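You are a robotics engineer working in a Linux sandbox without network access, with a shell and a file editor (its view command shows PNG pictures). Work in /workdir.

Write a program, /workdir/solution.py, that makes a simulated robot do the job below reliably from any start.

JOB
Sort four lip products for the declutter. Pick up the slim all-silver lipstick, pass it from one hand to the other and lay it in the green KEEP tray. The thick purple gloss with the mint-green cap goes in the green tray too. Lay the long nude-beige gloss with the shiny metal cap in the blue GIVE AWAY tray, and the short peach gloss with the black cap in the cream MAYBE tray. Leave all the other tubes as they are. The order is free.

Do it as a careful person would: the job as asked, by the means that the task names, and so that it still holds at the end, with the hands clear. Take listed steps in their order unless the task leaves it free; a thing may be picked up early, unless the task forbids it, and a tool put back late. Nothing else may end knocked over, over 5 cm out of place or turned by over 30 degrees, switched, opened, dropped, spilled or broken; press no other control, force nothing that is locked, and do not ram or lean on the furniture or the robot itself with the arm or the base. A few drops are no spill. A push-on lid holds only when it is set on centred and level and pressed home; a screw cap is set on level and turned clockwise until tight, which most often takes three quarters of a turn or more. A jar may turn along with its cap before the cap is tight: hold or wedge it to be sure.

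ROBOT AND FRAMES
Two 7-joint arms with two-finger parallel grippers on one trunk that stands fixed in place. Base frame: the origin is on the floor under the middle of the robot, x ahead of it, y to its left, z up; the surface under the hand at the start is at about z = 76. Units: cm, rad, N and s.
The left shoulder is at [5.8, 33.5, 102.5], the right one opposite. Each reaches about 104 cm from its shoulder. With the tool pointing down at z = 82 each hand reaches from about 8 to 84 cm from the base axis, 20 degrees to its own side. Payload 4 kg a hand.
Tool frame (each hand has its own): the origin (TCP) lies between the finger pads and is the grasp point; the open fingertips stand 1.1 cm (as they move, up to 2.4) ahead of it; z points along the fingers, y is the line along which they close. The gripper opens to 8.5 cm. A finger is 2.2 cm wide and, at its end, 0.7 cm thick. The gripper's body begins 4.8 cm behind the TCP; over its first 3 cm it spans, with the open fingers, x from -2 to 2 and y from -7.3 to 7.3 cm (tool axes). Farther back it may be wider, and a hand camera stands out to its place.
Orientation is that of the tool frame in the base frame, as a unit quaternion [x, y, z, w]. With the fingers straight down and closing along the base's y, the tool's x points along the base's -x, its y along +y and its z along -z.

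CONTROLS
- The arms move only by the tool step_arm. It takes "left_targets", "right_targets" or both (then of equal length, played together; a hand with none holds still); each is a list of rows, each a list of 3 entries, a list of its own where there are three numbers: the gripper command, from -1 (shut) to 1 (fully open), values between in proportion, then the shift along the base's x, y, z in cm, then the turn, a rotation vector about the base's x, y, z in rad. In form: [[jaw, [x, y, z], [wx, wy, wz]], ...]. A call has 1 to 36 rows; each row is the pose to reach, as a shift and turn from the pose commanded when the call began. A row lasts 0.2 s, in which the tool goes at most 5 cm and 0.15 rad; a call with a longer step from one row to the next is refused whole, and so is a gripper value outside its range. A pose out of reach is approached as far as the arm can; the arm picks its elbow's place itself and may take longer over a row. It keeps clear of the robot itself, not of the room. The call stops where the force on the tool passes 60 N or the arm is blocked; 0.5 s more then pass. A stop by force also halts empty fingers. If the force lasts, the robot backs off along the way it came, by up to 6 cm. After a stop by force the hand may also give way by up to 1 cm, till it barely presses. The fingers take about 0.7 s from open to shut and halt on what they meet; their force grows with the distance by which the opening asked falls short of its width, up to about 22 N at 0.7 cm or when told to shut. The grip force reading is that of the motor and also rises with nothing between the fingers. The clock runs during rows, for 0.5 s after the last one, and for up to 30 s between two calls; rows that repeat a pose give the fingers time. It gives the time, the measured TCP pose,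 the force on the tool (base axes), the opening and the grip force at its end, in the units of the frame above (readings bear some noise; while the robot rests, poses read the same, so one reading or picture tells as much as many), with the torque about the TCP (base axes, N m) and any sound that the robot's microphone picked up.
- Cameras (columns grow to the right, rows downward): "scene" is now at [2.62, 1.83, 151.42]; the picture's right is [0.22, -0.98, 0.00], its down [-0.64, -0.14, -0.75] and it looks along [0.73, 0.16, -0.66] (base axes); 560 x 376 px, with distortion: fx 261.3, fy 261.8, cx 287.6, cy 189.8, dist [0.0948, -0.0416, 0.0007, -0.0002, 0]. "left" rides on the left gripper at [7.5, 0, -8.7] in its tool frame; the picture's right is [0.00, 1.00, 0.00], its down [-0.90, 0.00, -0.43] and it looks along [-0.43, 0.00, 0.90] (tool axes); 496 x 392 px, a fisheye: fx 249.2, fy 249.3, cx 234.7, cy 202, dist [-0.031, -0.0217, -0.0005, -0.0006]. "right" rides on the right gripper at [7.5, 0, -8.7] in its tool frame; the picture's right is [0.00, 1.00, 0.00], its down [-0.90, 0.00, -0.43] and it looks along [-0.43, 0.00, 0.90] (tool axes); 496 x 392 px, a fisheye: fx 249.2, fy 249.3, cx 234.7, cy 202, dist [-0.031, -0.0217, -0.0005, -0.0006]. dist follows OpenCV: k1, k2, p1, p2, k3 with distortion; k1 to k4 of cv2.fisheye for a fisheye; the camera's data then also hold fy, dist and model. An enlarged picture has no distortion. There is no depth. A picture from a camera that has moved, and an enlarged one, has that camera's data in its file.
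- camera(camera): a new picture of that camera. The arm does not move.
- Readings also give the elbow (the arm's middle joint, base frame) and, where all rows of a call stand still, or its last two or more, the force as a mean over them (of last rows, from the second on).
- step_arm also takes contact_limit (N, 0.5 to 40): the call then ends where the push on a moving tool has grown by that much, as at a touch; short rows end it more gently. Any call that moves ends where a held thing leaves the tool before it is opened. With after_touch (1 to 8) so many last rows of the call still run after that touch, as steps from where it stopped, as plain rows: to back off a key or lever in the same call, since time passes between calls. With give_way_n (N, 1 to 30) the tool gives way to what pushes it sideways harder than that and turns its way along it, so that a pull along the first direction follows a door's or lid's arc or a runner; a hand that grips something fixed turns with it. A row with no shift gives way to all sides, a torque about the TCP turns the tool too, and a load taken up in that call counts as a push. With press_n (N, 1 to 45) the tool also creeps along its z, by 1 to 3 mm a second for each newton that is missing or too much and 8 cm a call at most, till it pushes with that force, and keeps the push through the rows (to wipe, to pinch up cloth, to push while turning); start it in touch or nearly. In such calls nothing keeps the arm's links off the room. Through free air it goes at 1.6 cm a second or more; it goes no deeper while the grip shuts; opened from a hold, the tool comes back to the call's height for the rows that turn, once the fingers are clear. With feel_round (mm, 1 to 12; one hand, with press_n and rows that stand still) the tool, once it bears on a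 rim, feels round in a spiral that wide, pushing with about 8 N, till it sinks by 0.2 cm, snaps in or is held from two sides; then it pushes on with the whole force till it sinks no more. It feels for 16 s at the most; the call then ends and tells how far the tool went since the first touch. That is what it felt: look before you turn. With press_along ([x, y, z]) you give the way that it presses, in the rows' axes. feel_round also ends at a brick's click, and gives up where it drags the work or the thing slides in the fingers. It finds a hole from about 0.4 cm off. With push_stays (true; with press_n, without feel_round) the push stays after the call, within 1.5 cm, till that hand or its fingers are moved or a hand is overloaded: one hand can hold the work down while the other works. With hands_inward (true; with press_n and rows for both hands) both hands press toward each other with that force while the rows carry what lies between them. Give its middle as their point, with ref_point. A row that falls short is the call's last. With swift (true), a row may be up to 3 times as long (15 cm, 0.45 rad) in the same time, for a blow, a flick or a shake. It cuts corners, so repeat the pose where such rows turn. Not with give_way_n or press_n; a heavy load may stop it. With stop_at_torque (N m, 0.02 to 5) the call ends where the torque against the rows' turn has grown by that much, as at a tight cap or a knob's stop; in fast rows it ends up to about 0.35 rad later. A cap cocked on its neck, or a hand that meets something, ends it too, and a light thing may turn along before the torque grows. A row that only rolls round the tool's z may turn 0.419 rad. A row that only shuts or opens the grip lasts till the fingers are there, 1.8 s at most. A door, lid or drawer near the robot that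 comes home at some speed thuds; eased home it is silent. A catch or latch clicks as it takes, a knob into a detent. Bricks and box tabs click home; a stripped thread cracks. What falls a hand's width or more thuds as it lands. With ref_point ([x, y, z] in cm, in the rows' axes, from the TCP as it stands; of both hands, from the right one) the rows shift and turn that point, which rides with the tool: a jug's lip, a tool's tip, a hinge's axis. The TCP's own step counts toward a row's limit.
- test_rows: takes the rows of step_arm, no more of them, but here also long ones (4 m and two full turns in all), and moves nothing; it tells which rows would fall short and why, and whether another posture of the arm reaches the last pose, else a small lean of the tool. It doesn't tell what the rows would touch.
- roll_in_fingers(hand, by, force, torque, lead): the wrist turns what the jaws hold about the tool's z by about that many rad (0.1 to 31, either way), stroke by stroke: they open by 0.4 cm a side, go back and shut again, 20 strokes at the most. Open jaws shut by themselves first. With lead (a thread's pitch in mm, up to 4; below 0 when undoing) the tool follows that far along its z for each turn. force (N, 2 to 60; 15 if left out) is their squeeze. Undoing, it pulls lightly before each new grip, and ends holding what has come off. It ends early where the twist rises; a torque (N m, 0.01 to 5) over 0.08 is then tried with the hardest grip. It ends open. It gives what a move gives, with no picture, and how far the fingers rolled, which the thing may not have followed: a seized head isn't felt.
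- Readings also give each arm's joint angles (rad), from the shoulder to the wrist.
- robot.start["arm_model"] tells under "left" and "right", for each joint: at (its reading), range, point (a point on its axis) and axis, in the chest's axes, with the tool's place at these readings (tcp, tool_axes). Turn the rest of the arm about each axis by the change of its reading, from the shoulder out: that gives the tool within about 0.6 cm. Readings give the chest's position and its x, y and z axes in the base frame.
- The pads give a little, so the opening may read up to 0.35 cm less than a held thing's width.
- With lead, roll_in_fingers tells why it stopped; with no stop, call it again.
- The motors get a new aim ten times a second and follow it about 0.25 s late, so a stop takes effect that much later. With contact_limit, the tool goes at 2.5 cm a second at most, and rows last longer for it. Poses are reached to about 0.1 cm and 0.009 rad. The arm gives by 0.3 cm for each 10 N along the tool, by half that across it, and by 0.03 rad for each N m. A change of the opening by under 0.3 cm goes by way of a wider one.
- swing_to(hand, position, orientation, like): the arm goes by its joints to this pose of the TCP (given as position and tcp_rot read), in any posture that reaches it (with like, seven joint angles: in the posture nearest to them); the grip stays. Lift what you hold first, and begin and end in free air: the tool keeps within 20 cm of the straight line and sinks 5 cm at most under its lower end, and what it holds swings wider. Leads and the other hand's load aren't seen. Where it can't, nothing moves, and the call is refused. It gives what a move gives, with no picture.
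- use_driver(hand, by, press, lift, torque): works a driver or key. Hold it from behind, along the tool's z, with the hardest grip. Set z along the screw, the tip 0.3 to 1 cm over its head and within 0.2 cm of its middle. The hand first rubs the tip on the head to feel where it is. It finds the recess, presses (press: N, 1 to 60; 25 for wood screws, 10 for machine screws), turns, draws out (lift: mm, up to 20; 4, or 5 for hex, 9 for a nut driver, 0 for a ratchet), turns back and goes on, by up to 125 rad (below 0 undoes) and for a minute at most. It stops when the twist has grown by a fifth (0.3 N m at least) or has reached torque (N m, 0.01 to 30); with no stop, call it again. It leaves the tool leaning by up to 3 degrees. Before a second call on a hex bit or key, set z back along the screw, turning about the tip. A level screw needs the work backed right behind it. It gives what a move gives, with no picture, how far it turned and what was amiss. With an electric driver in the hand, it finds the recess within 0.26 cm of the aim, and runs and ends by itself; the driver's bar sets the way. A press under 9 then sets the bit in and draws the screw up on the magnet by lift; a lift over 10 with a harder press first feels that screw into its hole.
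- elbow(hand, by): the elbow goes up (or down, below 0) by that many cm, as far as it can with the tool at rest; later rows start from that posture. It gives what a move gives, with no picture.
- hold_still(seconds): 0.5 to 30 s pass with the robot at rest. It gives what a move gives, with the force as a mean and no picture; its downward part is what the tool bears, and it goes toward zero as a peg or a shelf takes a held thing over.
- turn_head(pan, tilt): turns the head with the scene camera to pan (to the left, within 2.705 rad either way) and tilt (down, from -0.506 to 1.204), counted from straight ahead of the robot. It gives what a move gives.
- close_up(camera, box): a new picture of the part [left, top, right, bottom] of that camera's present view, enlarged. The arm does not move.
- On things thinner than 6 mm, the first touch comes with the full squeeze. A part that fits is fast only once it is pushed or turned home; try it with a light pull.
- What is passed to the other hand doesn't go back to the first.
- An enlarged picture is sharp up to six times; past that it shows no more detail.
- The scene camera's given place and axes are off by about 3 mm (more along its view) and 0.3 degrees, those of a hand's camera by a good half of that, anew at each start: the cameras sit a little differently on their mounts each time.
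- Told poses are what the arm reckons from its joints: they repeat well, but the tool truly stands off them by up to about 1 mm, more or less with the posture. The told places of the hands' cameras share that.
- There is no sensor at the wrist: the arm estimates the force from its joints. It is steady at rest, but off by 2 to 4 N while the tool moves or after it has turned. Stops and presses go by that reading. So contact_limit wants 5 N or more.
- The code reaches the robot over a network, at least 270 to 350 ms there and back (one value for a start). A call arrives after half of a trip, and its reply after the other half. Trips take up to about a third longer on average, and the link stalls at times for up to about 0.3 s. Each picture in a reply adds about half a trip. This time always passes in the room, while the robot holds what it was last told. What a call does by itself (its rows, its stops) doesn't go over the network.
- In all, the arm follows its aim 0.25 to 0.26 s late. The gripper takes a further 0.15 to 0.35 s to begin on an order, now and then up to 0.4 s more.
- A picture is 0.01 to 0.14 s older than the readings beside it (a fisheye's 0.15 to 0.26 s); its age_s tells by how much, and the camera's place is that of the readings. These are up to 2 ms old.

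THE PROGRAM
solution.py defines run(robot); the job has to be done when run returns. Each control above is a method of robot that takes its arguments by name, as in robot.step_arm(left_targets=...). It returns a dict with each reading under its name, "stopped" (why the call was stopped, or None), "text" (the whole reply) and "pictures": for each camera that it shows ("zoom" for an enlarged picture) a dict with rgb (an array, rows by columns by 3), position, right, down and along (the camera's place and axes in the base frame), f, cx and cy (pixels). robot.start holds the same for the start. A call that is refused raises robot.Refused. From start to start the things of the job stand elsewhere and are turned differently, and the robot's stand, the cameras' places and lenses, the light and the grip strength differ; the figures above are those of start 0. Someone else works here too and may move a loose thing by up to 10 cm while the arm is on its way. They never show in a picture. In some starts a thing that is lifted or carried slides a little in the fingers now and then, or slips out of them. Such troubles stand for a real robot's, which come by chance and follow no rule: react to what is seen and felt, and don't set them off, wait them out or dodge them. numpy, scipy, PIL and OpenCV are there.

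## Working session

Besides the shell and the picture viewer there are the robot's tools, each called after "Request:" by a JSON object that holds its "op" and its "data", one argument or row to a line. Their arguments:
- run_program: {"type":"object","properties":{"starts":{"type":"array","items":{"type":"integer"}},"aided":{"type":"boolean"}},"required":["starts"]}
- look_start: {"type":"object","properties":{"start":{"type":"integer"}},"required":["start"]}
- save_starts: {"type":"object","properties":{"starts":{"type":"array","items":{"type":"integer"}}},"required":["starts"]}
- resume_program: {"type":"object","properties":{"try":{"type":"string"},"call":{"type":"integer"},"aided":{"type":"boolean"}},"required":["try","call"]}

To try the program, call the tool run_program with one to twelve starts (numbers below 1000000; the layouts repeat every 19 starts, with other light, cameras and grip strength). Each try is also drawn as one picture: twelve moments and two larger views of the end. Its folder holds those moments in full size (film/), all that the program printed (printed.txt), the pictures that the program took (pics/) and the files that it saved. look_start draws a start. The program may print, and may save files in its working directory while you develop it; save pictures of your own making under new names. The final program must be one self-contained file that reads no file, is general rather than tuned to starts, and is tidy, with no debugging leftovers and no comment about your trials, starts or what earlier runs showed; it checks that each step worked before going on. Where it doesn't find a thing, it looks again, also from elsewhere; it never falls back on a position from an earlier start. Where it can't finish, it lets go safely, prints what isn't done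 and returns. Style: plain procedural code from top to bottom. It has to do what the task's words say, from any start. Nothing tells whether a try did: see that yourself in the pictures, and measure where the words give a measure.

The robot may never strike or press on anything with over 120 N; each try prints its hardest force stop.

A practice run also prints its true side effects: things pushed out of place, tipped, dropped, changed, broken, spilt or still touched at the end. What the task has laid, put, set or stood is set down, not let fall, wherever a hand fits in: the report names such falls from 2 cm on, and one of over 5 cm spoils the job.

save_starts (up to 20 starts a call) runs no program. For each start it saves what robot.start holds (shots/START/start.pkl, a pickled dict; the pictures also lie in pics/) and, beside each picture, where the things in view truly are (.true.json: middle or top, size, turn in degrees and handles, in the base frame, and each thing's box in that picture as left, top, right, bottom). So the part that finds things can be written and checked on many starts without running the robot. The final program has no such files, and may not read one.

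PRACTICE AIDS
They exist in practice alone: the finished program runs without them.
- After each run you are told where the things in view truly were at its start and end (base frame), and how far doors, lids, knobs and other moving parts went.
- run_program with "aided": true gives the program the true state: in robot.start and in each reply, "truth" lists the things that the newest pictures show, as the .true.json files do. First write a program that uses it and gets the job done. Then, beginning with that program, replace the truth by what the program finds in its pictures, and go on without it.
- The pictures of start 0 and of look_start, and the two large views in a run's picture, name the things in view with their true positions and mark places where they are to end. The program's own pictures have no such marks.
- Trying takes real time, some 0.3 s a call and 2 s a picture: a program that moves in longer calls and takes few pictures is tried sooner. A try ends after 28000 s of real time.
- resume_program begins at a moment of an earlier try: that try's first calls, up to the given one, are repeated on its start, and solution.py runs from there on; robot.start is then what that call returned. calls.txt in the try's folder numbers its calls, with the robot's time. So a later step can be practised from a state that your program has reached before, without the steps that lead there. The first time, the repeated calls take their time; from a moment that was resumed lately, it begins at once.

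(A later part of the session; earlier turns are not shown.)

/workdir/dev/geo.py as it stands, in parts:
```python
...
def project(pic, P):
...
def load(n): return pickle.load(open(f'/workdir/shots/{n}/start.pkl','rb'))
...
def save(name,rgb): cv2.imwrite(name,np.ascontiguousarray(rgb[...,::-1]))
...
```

View /workdir/v/a.png

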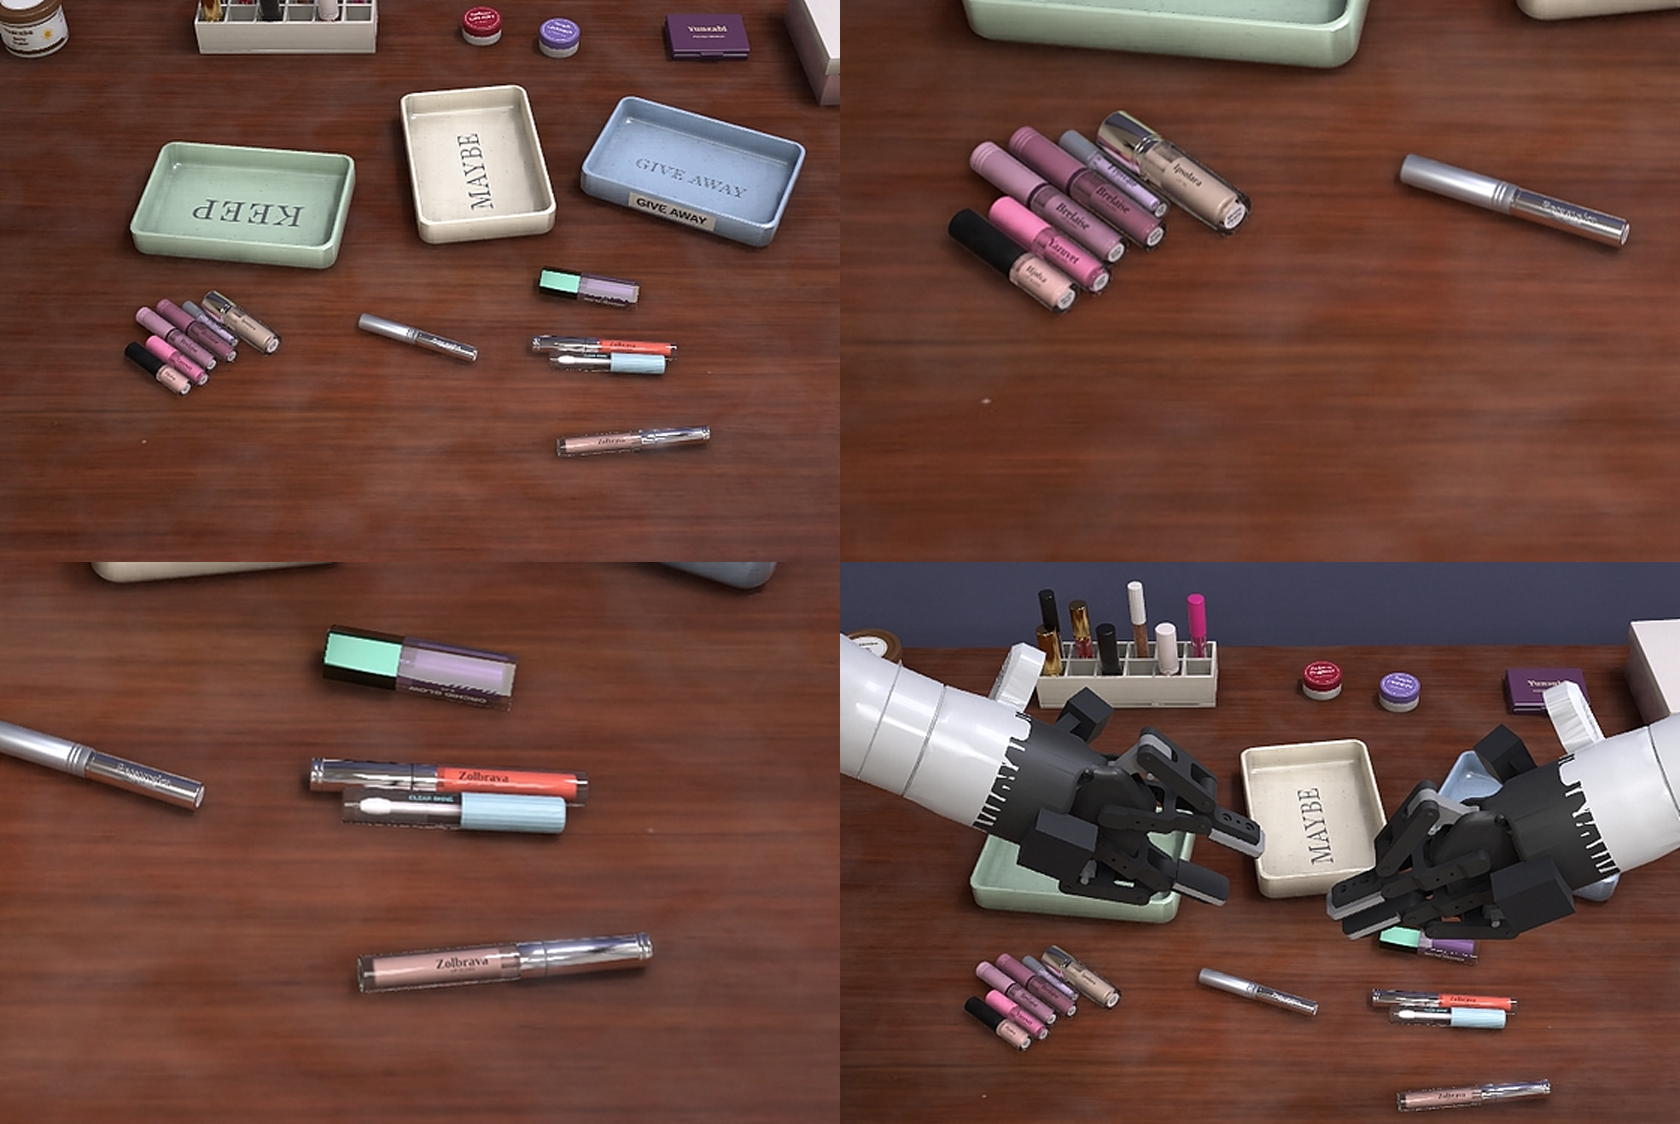

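View /workdir/v/b.png

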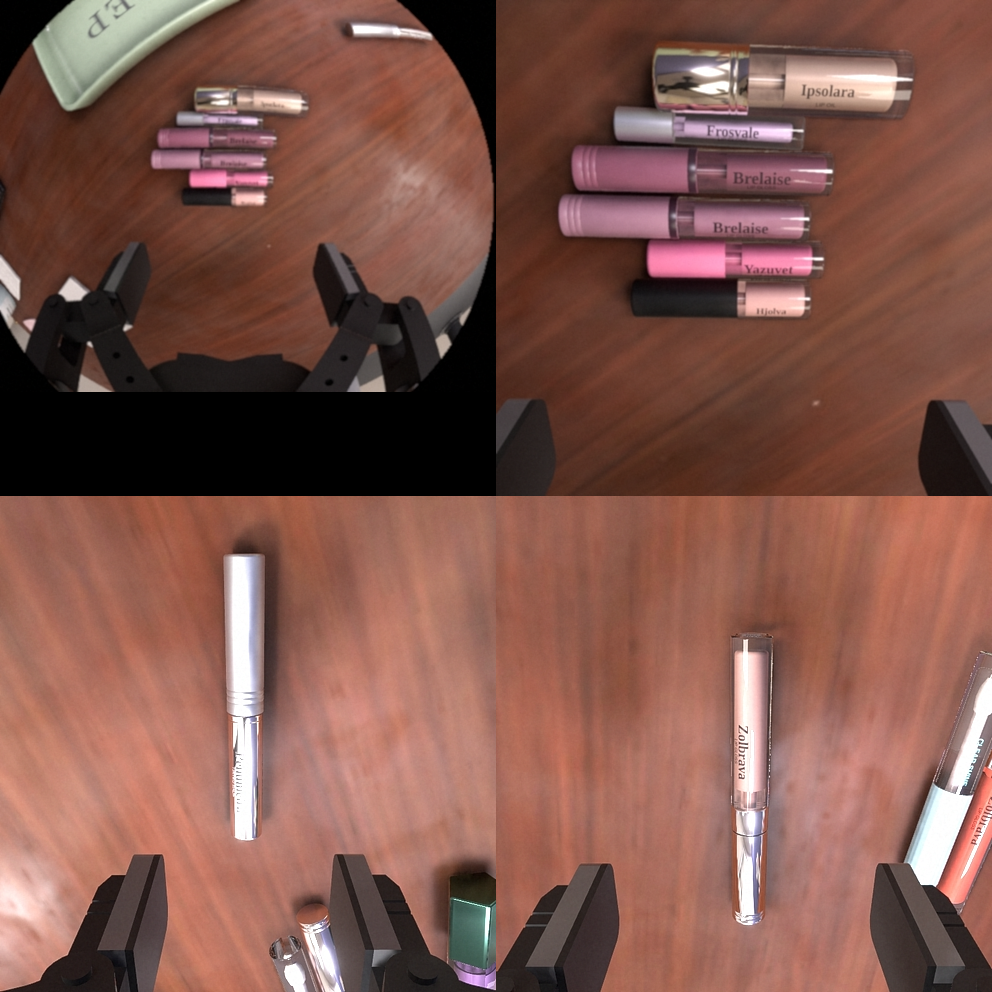

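```bash
cd /workdir; grep "^\[{" runs/002_start0/printed.txt | python3 -c "
import sys
for l in sys.stdin: print([t['name'] for t in eval(l)])"
cat > solution.py <<'E'
import numpy as np, pickle
from scipy.spatial.transform import Rotation as Rot
def tool(h,p=0,r=0):
    return Rot.from_euler('z',h,degrees=True)*Rot.from_euler('x',r,degrees=True)*Rot.from_euler('y',-p,degrees=True)*Rot.from_euler('x',180,degrees=True)
def run(robot):
    S={'r':robot.start}; out=[]
    def move(hand,pos,R,jaw=1,**k):
        r=S['r']; p0=np.array(r[hand+'_position']); R0=Rot.from_quat(r[hand+'_tcp_rot'])
        d=np.array(pos)-p0; w=(R*R0.inv()).as_rotvec()
        n=int(max(np.linalg.norm(d)/4,np.linalg.norm(w)/.14,4))+1
        rows=[[jaw,list(d*(i+1)/n),list(w*(i+1)/n)] for i in range(n)]; rows+=rows[-1:]*2
        S['r']=r=robot.step_arm(**{hand+'_targets':rows},**k)
        print(hand,pos,r[hand+'_position'],round((Rot.from_quat(r[hand+'_tcp_rot'])*R.inv()).magnitude(),3),r[hand+'_joint angles'],r[hand+'_wrist_force'],r[hand+'_grip_width'],r['stopped'],r['time'])
        return r
    def shot():
        p=robot.start['pictures']['scene']
        r=robot.close_up(camera='scene',box=[p['cx']-90,p['cy']-60,p['cx']+90,p['cy']+60])
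        out.append((S['r']['right_position'],S['r']['right_tcp_rot'],S['r']['right_grip_width'],r['pictures']['zoom']))
    move('left',[50,38,100],tool(-90)); r=move('left',[45,40,100],tool(0))
    move('right',[50,-38,100],tool(90)); move('right',[45,-40,100],tool(0))
    r=robot.turn_head(pan=0,tilt=0.6)
    # tool z along +y; tool x along the view
    base=Rot.from_euler('y',0.6)*tool(0,0,90)
    move('right',[60,7,111],base,1); shot()
    move('right',[60,7,111],base,-.3); shot()
    move('right',[60,7,111],base,-.67); shot()
    move('right',[60,7,111],Rot.from_euler('y',-np.pi/2)*base,-.67); shot()
    pickle.dump(out,open('grip.pkl','wb'))
    move('right',[45,-20,95],tool(0),-.67)
    for jaw in (-.67,0,.45,1):
        move('right',[45,-20,80],tool(0),jaw)
        r=move('right',[45,-20,76.5],tool(0),jaw,contact_limit=6)
        print(r['text'][:200])
        r=robot.hold_still(seconds=.5); print(r['right_position'],r['right_wrist_force'])
    move('right',[45,-20,95],tool(0),-.67)
    for x,p in ((80,20),(85,20),(88,20),(89,20),(90,20)):
        move('right',[x,-20,90],tool(10,p),-.67)
    t=robot.test_rows(right_targets=[[0,[i*3,0,0],[0,0,0]] for i in range(4)]); t.pop('truth',0); print(t)
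E
```

```text
['slim cherry lipstick', 'keep tray', 'orchid shimmer lip gloss', 'nude lip gloss', 'give away tray', 'peach mini lip gloss', 'maybe tray', 'glass of water', 'makeup brush', 'swatch tile', 'peach mini lip gloss wand', 'pink mini lip gloss wand', 'pink mini lip gloss', 'nude lip gloss wand', 'dusty rose lip gloss wand', 'dusty rose lip gloss']
['slim cherry lipstick', 'keep tray', 'orchid shimmer lip gloss', 'nude lip gloss', 'give away tray', 'peach mini lip gloss', 'maybe tray', 'slim cherry lipstick cap', 'coral lip gloss wand', 'clear lip gloss', 'orchid shimmer lip gloss wand', 'coral lip gloss', 'clear lip gloss wand', 'pearl lip oil', 'nude lip gloss wand', 'pearl lip oil wand']
```

Request:
{"op": "run_program", "data": {
  "starts": [0],
  "aided": true
}}

```text
start 0: the program ran to its end; ended at 68 s after 33 calls; force stops 0; side effects: none; picture: runs/003_start0/film.png
truly, at the start (base frame, cm): slim cherry lipstick middle [62.0, 0.4, 76.6], turned -22.0 degrees; keep tray top [77.0, 17.4, 76.4], turned 83.0 degrees; orchid shimmer lip gloss middle [67.5, -12.1, 77.1], turned -14.0 degrees; nude lip gloss middle [52.9, -11.5, 76.7], turned -174.0 degrees; give away tray top [81.1, -20.9, 76.4], turned -115.0 degrees; peach mini lip gloss middle [59.0, 21.3, 76.7], turned -39.0 degrees; maybe tray top [82.2, -2.0, 76.4], turned 7.0 degrees; peach mini lip gloss wand middle [60.0, 22.5, 76.7], turned -39.0 degrees; nude lip gloss wand middle [53.1, -13.4, 76.7], turned -174.0 degrees; pink mini lip gloss wand middle [60.9, 21.3, 76.6], turned -39.0 degrees; pink mini lip gloss middle [60.1, 20.4, 76.6], turned -39.0 degrees; dusty rose lip gloss wand middle [63.0, 21.6, 76.7], turned -40.0 degrees; dusty rose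 lip gloss middle [61.9, 20.3, 76.7], turned -40.0 degrees; plum lip gloss wand middle [63.8, 20.1, 76.7], turned -40.0 degrees; plum lip gloss middle [62.7, 18.9, 76.7], turned -40.0 degrees; slim lilac lip gloss wand middle [64.7, 19.2, 76.5], turned -41.0 degrees
truly, at the end (base frame, cm): slim cherry lipstick middle [62.0, 0.4, 76.6], turned -22.0 degrees; keep tray top [77.0, 17.4, 76.4], turned 83.0 degrees; orchid shimmer lip gloss middle [67.5, -12.1, 77.1], turned -14.0 degrees; nude lip gloss middle [52.9, -11.5, 76.7], turned -174.0 degrees; give away tray top [81.1, -20.9, 76.4], turned -115.0 degrees; peach mini lip gloss middle [59.0, 21.3, 76.7], turned -39.0 degrees; maybe tray top [82.2, -2.0, 76.4], turned 7.0 degrees; give away tray middle [81.1, -20.9, 77.4], turned -115.0 degrees; pocket mirror lid middle [101.0, -25.0, 77.1], turned to -0.0 degrees (shut 0.0, open 125.0); pocket mirror middle [101.0, -25.0, 76.4], turned -90.0 degrees; lavender balm lid middle [100.5, -10.5, 77.5], turned -115.0 degrees; spray button middle [80.0, -39.0, 89.2], slid to -0.0 (shut 0.0, open 0.6); lavender balm pot middle [100.5, -10.5, 76.8], turned -115.0 degrees; alcohol spray bottle middle [80.0, -39.0, 81.9], turned -90.0 degrees; maybe tray middle [82.2, -2.0, 77.4], turned 7.0 degrees; gift box lid middle [98.5, -40.5, 80.9], turned -86.0 degrees
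truly, parts that move: pocket mirror lid turns from 0 (shut) to 125 (open) degrees: -0 at the start, -0 to -0 on the way, -0 at the end; spray button slides from 0 (shut) to 6 (open) mm: -0 at the start, -0 to -0 on the way, -0 at the end
77.86] 0.003 [0.305, 0.648, -0.014, 1.97, 0.012, 0.524, -0.328] [-0.2, -0.6, 1.0] 6.19 stopped in row 5 (right hand): the force on the tool changed by as much as was asked; the commanded pose now lies on the row's line, as far along as the tool got 49.0
time: 49.0
left_position: [44.94, 39.99, 99.99]
left_tcp_rot: [1.0, 0.001, 0.0, 0.0]
left_wrist_force: [3.4, -2.0, 3.3]
left_wrist_torque: [0.08, 0.46, -0.36]
left_grip_width: 8.53
left_finger_force: 
[44.96, -20.04, 77.86] [-0.2, -1.1, 0.8]
right [45, -20, 80] [45.0, -19.97, 79.96] 0.004 [0.305, 0.602, -0.016, 1.957, 0.01, 0.583, -0.326] [1.1, -0.7, -0.1] 8.48 None 52.5
right [45, -20, 76.5] [45.01, -19.98, 77.1] 0.006 [0.314, 0.663, -0.009, 1.979, 0.014, 0.494, -0.332] [-2.9, -0.3, 2.5] 8.53 stopped in row 6 (right hand): the force on the tool changed by as much as was asked; the commanded pose now lies on the row's line, as far along as the tool got 54.9
time: 54.9
left_position: [44.94, 40.0, 99.99]
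left_tcp_rot: [1.0, 0.001, 0.0, 0.0]
left_wrist_force: [4.4, -1.7, 3.2]
left_wrist_torque: [0.07, 0.68, -0.36]
left_grip_width: 8.53
left_finger_force: 0
[45.0, -19.98, 77.11] [-2.8, 0.0, 2.1]
right [45, -20, 95] [44.94, -19.98, 95.03] 0.004 [0.302, 0.342, -0.017, 1.768, 0.003, 1.031, -0.321] [-1.6, 1.8, 1.4] 1.43 None 58.4
right [80, -20, 90] [80.07, -20.05, 89.97] 0.007 [0.164, 0.951, -0.028, 0.874, 0.037, 0.97, -0.021] [-3.4, 0.5, 0.0] 1.43 None 61.4
right [85, -20, 90] [84.98, -19.98, 90.03] 0.008 [0.15, 1.121, -0.033, 0.51, 0.023, 1.155, 0.012] [-2.9, -0.1, -0.2] 1.43 None 63.6
right [88, -20, 90] [87.28, -20.03, 89.95] 0.006 [0.152, 1.328, -0.023, 0.037, 0.012, 1.424, 0.019] [-2.3, 1.1, 1.8] 1.43 None 65.6
right [89, -20, 90] [87.43, -20.02, 89.93] 0.009 [0.155, 1.328, -0.012, 0.042, 0.01, 1.415, 0.017] [-2.1, 0.0, -0.3] 1.43 None 66.9
right [90, -20, 90] [87.57, -20.07, 89.79] 0.01 [0.154, 1.332, 0.002, 0.038, -0.009, 1.412, 0.019] [-1.5, 0.1, 1.5] 1.43 None 67.9
{'stopped': None, 'text': 'right hand would fall short: row 2, 3, 4 (row 2: joint 4 at its end (1 is at the shoulder); short by 2.9 cm and 0.0 rad; no clear posture reaches the last pose from here; it does with the tool turned by [0.087, -0.524, 0.0] rad about the base axes)', 'right hand would fall short': 'row 2, 3, 4 (row 2: joint 4 at its end (1 is at the shoulder); short by 2.9 cm and 0.0 rad; no clear posture reaches the last pose from here; it does with the tool turned by [0.087, -0.524, 0.0] rad about the base axes)', 'pictures': {}}
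```

```bash
cd /workdir; grep -E "^(right \[|\[)" runs/003_start0/printed.txt | cut -c1-150 | head -20; cd dev; cat > grip.py <<'E'
from geo import *
from scipy.spatial.transform import Rotation as Rot
o=pickle.load(open('../runs/003_start0/grip.pkl','rb'))
ims=[]
for i,(p,q,w,pic) in enumerate(o):
    R=Rot.from_quat(q).as_matrix(); s=30
    zs=np.arange(-22,5,1/s); ys=np.arange(-11,11,1/s)
    Z,Y=np.meshgrid(zs,ys); ax=R[:,1] if i<3 else R[:,0]
    u,v=project(pic,np.array(p)+Z[...,None]*R[:,2]+Y[...,None]*ax)
    im=cv2.remap(pic['rgb'],u.astype('f4'),v.astype('f4'),cv2.INTER_CUBIC); im=(255*(im/255)**.6).astype('u1')
    for z in range(-22,5,2):
        for y in range(-10,11,2): cv2.circle(im,((z+22)*s,(y+11)*s),2,(0,255,0) if z and y else (255,255,0),-1)
        cv2.putText(im,str(z),((z+22)*s-10,14),0,.5,(255,255,0))
    for y in range(-10,11,2): cv2.putText(im,str(y),(770,(y+11)*s+4),0,.5,(255,255,0))
    ims.append(im); print(w)
save('../v/a.png',np.vstack([np.hstack(ims[:2]),np.hstack(ims[2:])]))
E
python3 grip.py
```

```text
right [50, -38, 100] [50.0, -38.0, 100.0] 0.004 [-0.447, 0.401, -0.48, 1.557, 0.192, 1.227, 1.51] [0.4, 0.2, -3.6] 8.53 None 10.9
right [45, -40, 100] [44.96, -40.01, 100.03] 0.007 [-0.304, 0.26, -0.154, 1.714, 0.038, 1.168, 0.143] [-1.0, 2.3, -3.8] 8.53 None 14.5
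right [60, 7, 111] [60.01, 7.0, 110.97] 0.01 [-0.169, 0.922, -0.623, 1.435, -1.339, 1.082, 0.073] [-1.2, 0.2, -1.6] 8.53 None 19.7
right [60, 7, 111] [60.06, 6.98, 111.02] 0.002 [-0.171, 0.923, -0.627, 1.433, -1.34, 1.082, 0.084] [-1.3, -0.8, -0.7] 2.99 None 22.4
right [60, 7, 111] [59.96, 6.98, 111.02] 0.002 [-0.173, 0.922, -0.627, 1.438, -1.34, 1.082, 0.087] [-0.7, -1.6, -1.6] 1.4 None 25.5
right [60, 7, 111] [60.02, 7.02, 110.93] 0.008 [-0.236, 0.976, -0.771, 1.435, -1.243, 0.99, 1.639] [-0.2, 0.1, -1.9] 1.4 None 29.6
right [45, -20, 95] [45.0, -19.95, 95.09] 0.002 [0.309, 0.344, -0.017, 1.765, 0.009, 1.035, -0.328] [-2.9, 0.3, -3.7] 1.4 None 33.9
right [45, -20, 80] [44.98, -19.99, 79.92] 0.003 [0.311, 0.604, -0.012, 1.957, 0.014, 0.583, -0.333] [-1.5, 0.7, -4.3] 1.35 None 36.1
right [45, -20, 76.5] [44.95, -19.99, 78.45] 0.003 [0.312, 0.635, -0.01, 1.965, 0.014, 0.543, -0.333] [0.4, 0.7, 0.3] 1.35 stopped in row 4 (right han
[44.98, -19.99, 78.45] [0.9, 0.2, -0.5]
right [45, -20, 80] [45.08, -20.06, 79.98] 0.004 [0.302, 0.602, -0.017, 1.957, 0.01, 0.583, -0.325] [1.0, 1.1, -0.9] 4.29 None 41.5
right [45, -20, 76.5] [45.04, -20.03, 78.23] 0.004 [0.305, 0.641, -0.016, 1.967, 0.01, 0.534, -0.326] [-0.3, -1.1, 2.2] 4.29 stopped in row 4 (right h
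[45.04, -20.03, 78.23] [-0.6, -1.0, 2.1]
right [45, -20, 80] [45.01, -19.93, 80.02] 0.006 [0.318, 0.602, -0.007, 1.955, 0.016, 0.586, -0.337] [-1.4, -1.8, 2.2] 6.16 None 46.9
right [45, -20, 76.5] [44.96, -20.04, 77.86] 0.003 [0.305, 0.648, -0.014, 1.97, 0.012, 0.524, -0.328] [-0.2, -0.6, 1.0] 6.19 stopped in row 5 (right h
[44.96, -20.04, 77.86] [-0.2, -1.1, 0.8]
right [45, -20, 80] [45.0, -19.97, 79.96] 0.004 [0.305, 0.602, -0.016, 1.957, 0.01, 0.583, -0.326] [1.1, -0.7, -0.1] 8.48 None 52.5
right [45, -20, 76.5] [45.01, -19.98, 77.1] 0.006 [0.314, 0.663, -0.009, 1.979, 0.014, 0.494, -0.332] [-2.9, -0.3, 2.5] 8.53 stopped in row 6 (right h
[45.0, -19.98, 77.11] [-2.8, 0.0, 2.1]
right [45, -20, 95] [44.94, -19.98, 95.03] 0.004 [0.302, 0.342, -0.017, 1.768, 0.003, 1.031, -0.321] [-1.6, 1.8, 1.4] 1.43 None 58.4
8.53
2.99
1.4
1.4
```

View /workdir/v/a.png

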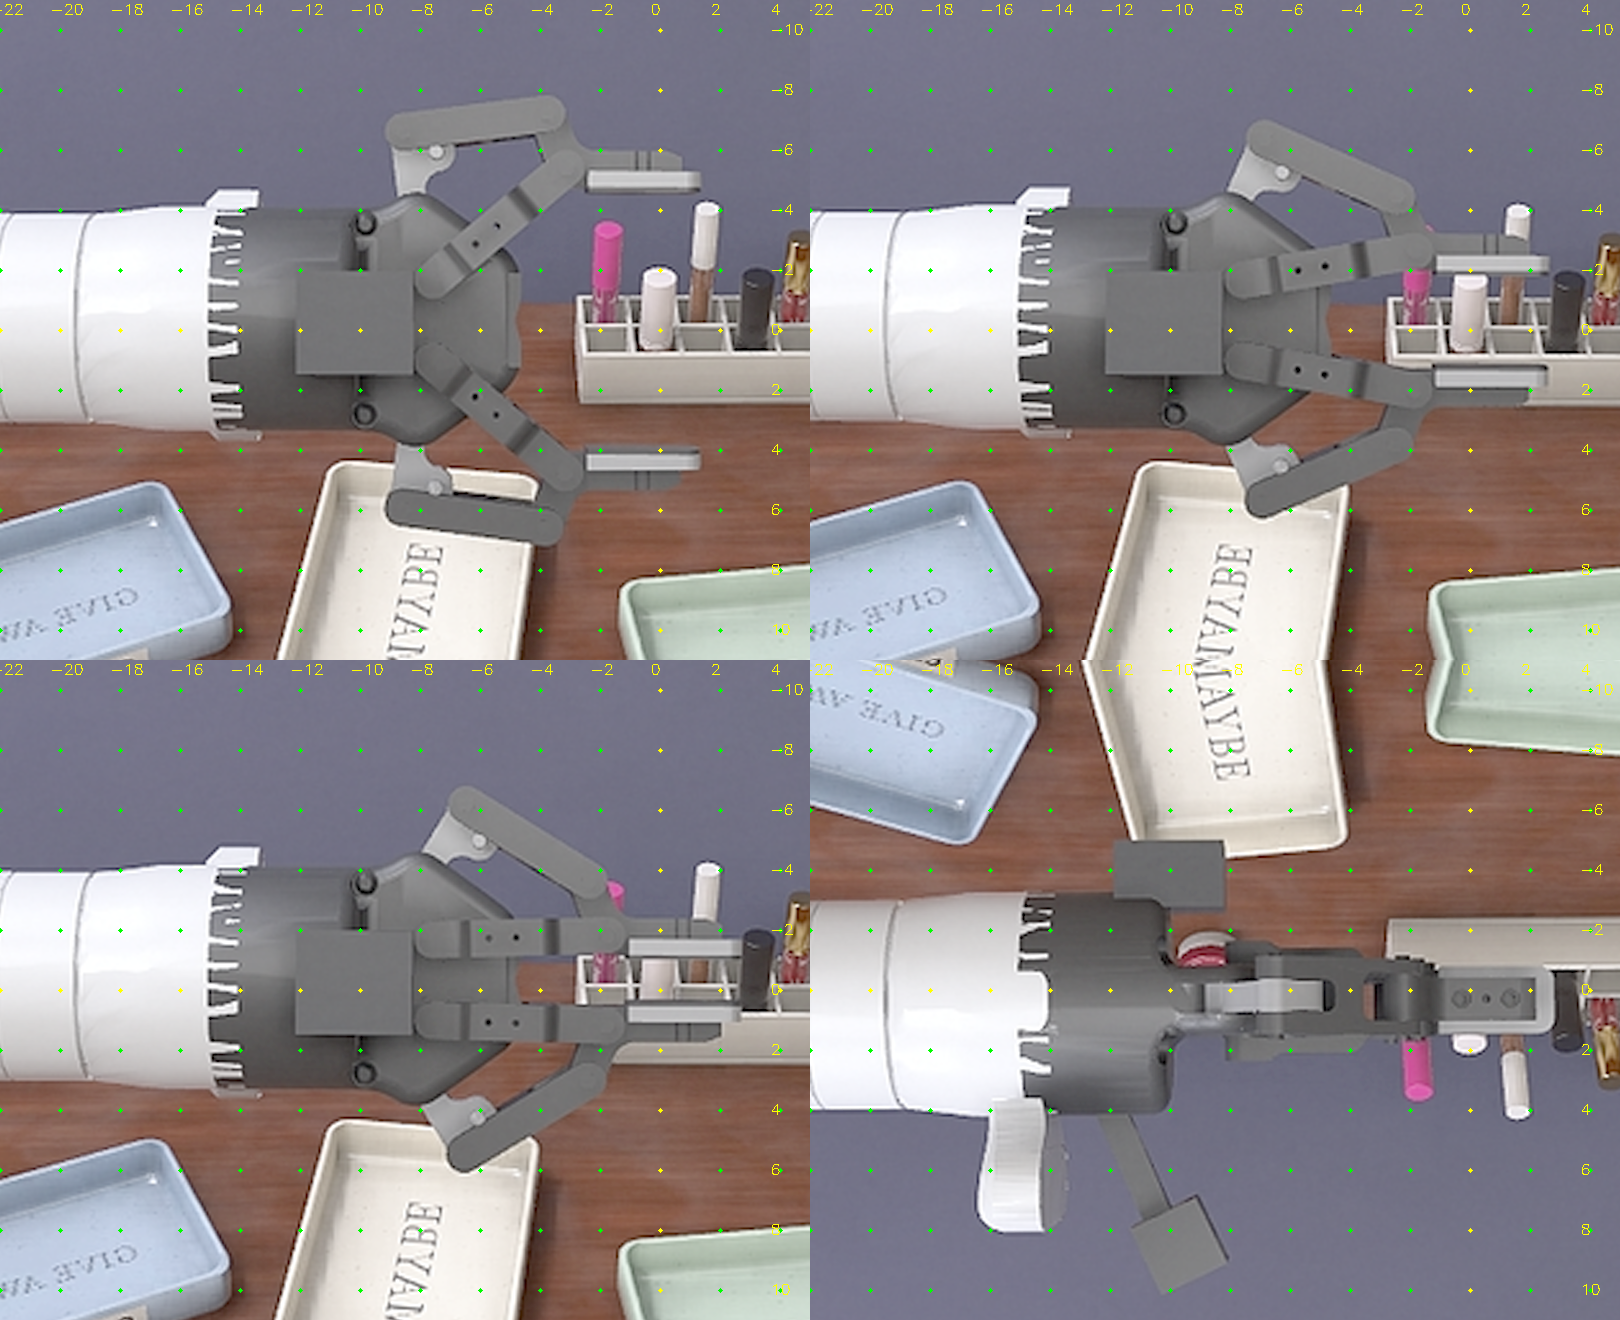

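```bash
cd /workdir; cat > solution.py <<'E'
import numpy as np, pickle
from scipy.spatial.transform import Rotation as Rot
def tool(h,p=0,r=0):
    return Rot.from_euler('z',h,degrees=True)*Rot.from_euler('x',r,degrees=True)*Rot.from_euler('y',-p,degrees=True)*Rot.from_euler('x',180,degrees=True)
def project(pic, P):
    P=np.asarray(P,float); d=P-np.asarray(pic['position'])
    x=d@np.asarray(pic['right']); y=d@np.asarray(pic['down']); z=d@np.asarray(pic['along'])
    k=pic.get('dist'); model=pic.get('model')
    if model=='fisheye':
        r=np.hypot(x,y)+1e-9; t=np.arctan2(r,z); t2=t*t
        td=t*(1+t2*(k[0]+t2*(k[1]+t2*(k[2]+t2*k[3]))))
        a=x/r*td; b=y/r*td
    else:
        a=x/z; b=y/z; r2=a*a+b*b
        if k is not None:
            g=1+r2*(k[0]+r2*(k[1]+r2*k[4])); a,b=a*g,b*g
    return pic['f']*a+pic['cx'],pic.get('fy',pic['f'])*b+pic['cy']
def run(robot):
    S={'r':robot.start}; out=[]; T={}
    rng=np.random.default_rng(int(robot.start['pictures']['scene']['rgb'].sum()))
    def note(r):
        for t in r.get('truth',[]):
            if 'tray' in t['name'] and 'top' not in t: T[t['name']+' box']=t; continue
            k='centre' if 'centre' in t else 'top'
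            if t['name'] in T and k in T[t['name']] and np.linalg.norm(np.subtract(t[k],T[t['name']][k]))>.3: print('MOVED',T[t['name']][k],t['name'],t[k],t['yaw'],S['r']['time'],S['r']['left_position'],S['r']['right_position'])
            T[t['name']]=t
    note(robot.start)
    def move(hand,pos,R,jaw=1,**k):
        r=S['r']; p0=np.array(r[hand+'_position']); R0=Rot.from_quat(r[hand+'_tcp_rot'])
        d=np.array(pos)-p0; w=(R*R0.inv()).as_rotvec()
        n=int(max(np.linalg.norm(d)/4,np.linalg.norm(w)/.14,3))+1
        rows=[[jaw,list(d*(i+1)/n),list(w*(i+1)/n)] for i in range(n)]; rows+=rows[-1:]
        S['r']=r=robot.step_arm(**{hand+'_targets':rows},**k); note(r)
        return r
    def keep(tag,r):
        note(r); p=list(r['pictures'].values())[0]
        out.append((tag,p,dict(T),{k:v for k,v in S['r'].items() if k not in('pictures','truth','text')})); return p
    def zoom(tag,cam,raw,c,hx,hy):
        u,v=project(raw,[[c[0]+a*hx,c[1]+b*hy,76.7] for a in(-1,0,1) for b in (-1,0,1)]); H,W=raw['rgb'].shape[:2]
        keep(tag,robot.close_up(camera=cam,box=[int(max(0,u.min())),int(max(0,v.min())),int(min(W,u.max()+1)),int(min(H,v.max()+1))]))
    move('left',[50,38,100],tool(-90)); r=move('left',[42,42,100],tool(0))
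    move('right',[50,-38,100],tool(90)); move('right',[42,-42,100],tool(0))
    r=robot.turn_head(pan=0,tilt=0.83)
    raw=keep('scene',robot.camera(camera='scene'))
    for c in ((56,22),(56,-22),(88,22),(88,-22)): zoom('survey','scene',raw,c,17,23)
    for hand,name,off,pitch in (('right','nude lip gloss',1.6,rng.choice([0,20,35])),('right','orchid shimmer lip gloss',1.1,0),('right','slim cherry lipstick',2.4,0),('right','give away tray',0,30),('left','slim cherry lipstick',2.4,0),('left','peach mini lip gloss',1.35,rng.choice([0,20])),('left','keep tray',0,40),('left','maybe tray',0,45)):
        t=T[name]; sg=1 if hand=='left' else -1
        if 'tray' in name:
            c=np.array(t['top']); h=np.degrees(np.arctan2(c[1]-sg*33.5,c[0]-6)); R=tool(h,pitch)
            move(hand,c-R.apply([0,0,5])+[0,0,6],R,-.67); keep(name,robot.camera(camera=hand))
            if 'keep' not in name: move(hand,[42,sg*42,100],tool(0))
            continue
        a=t['yaw']+90; c=np.array(t['centre'])+off*np.array([np.cos(np.radians(a)),np.sin(np.radians(a)),0])
        h=a-90 if 'peach' in name else a
        h=(h+70)%180-70; R=tool(h,pitch); jaw=1 if 'peach' in name else 0.2
        move(hand,c-R.apply([0,0,1.8])+[0,0,9],R,jaw); raw=keep(name+' high',robot.camera(camera=hand))
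        move(hand,c-R.apply([0,0,1.8])+[0,0,4],R,jaw); raw=keep(name+' low',robot.camera(camera=hand))
        zoom(name+' zoom',hand,raw,c,6.5,6.5)
    pickle.dump(out,open('data.pkl','wb'))
E
```

```text
(no output)
```

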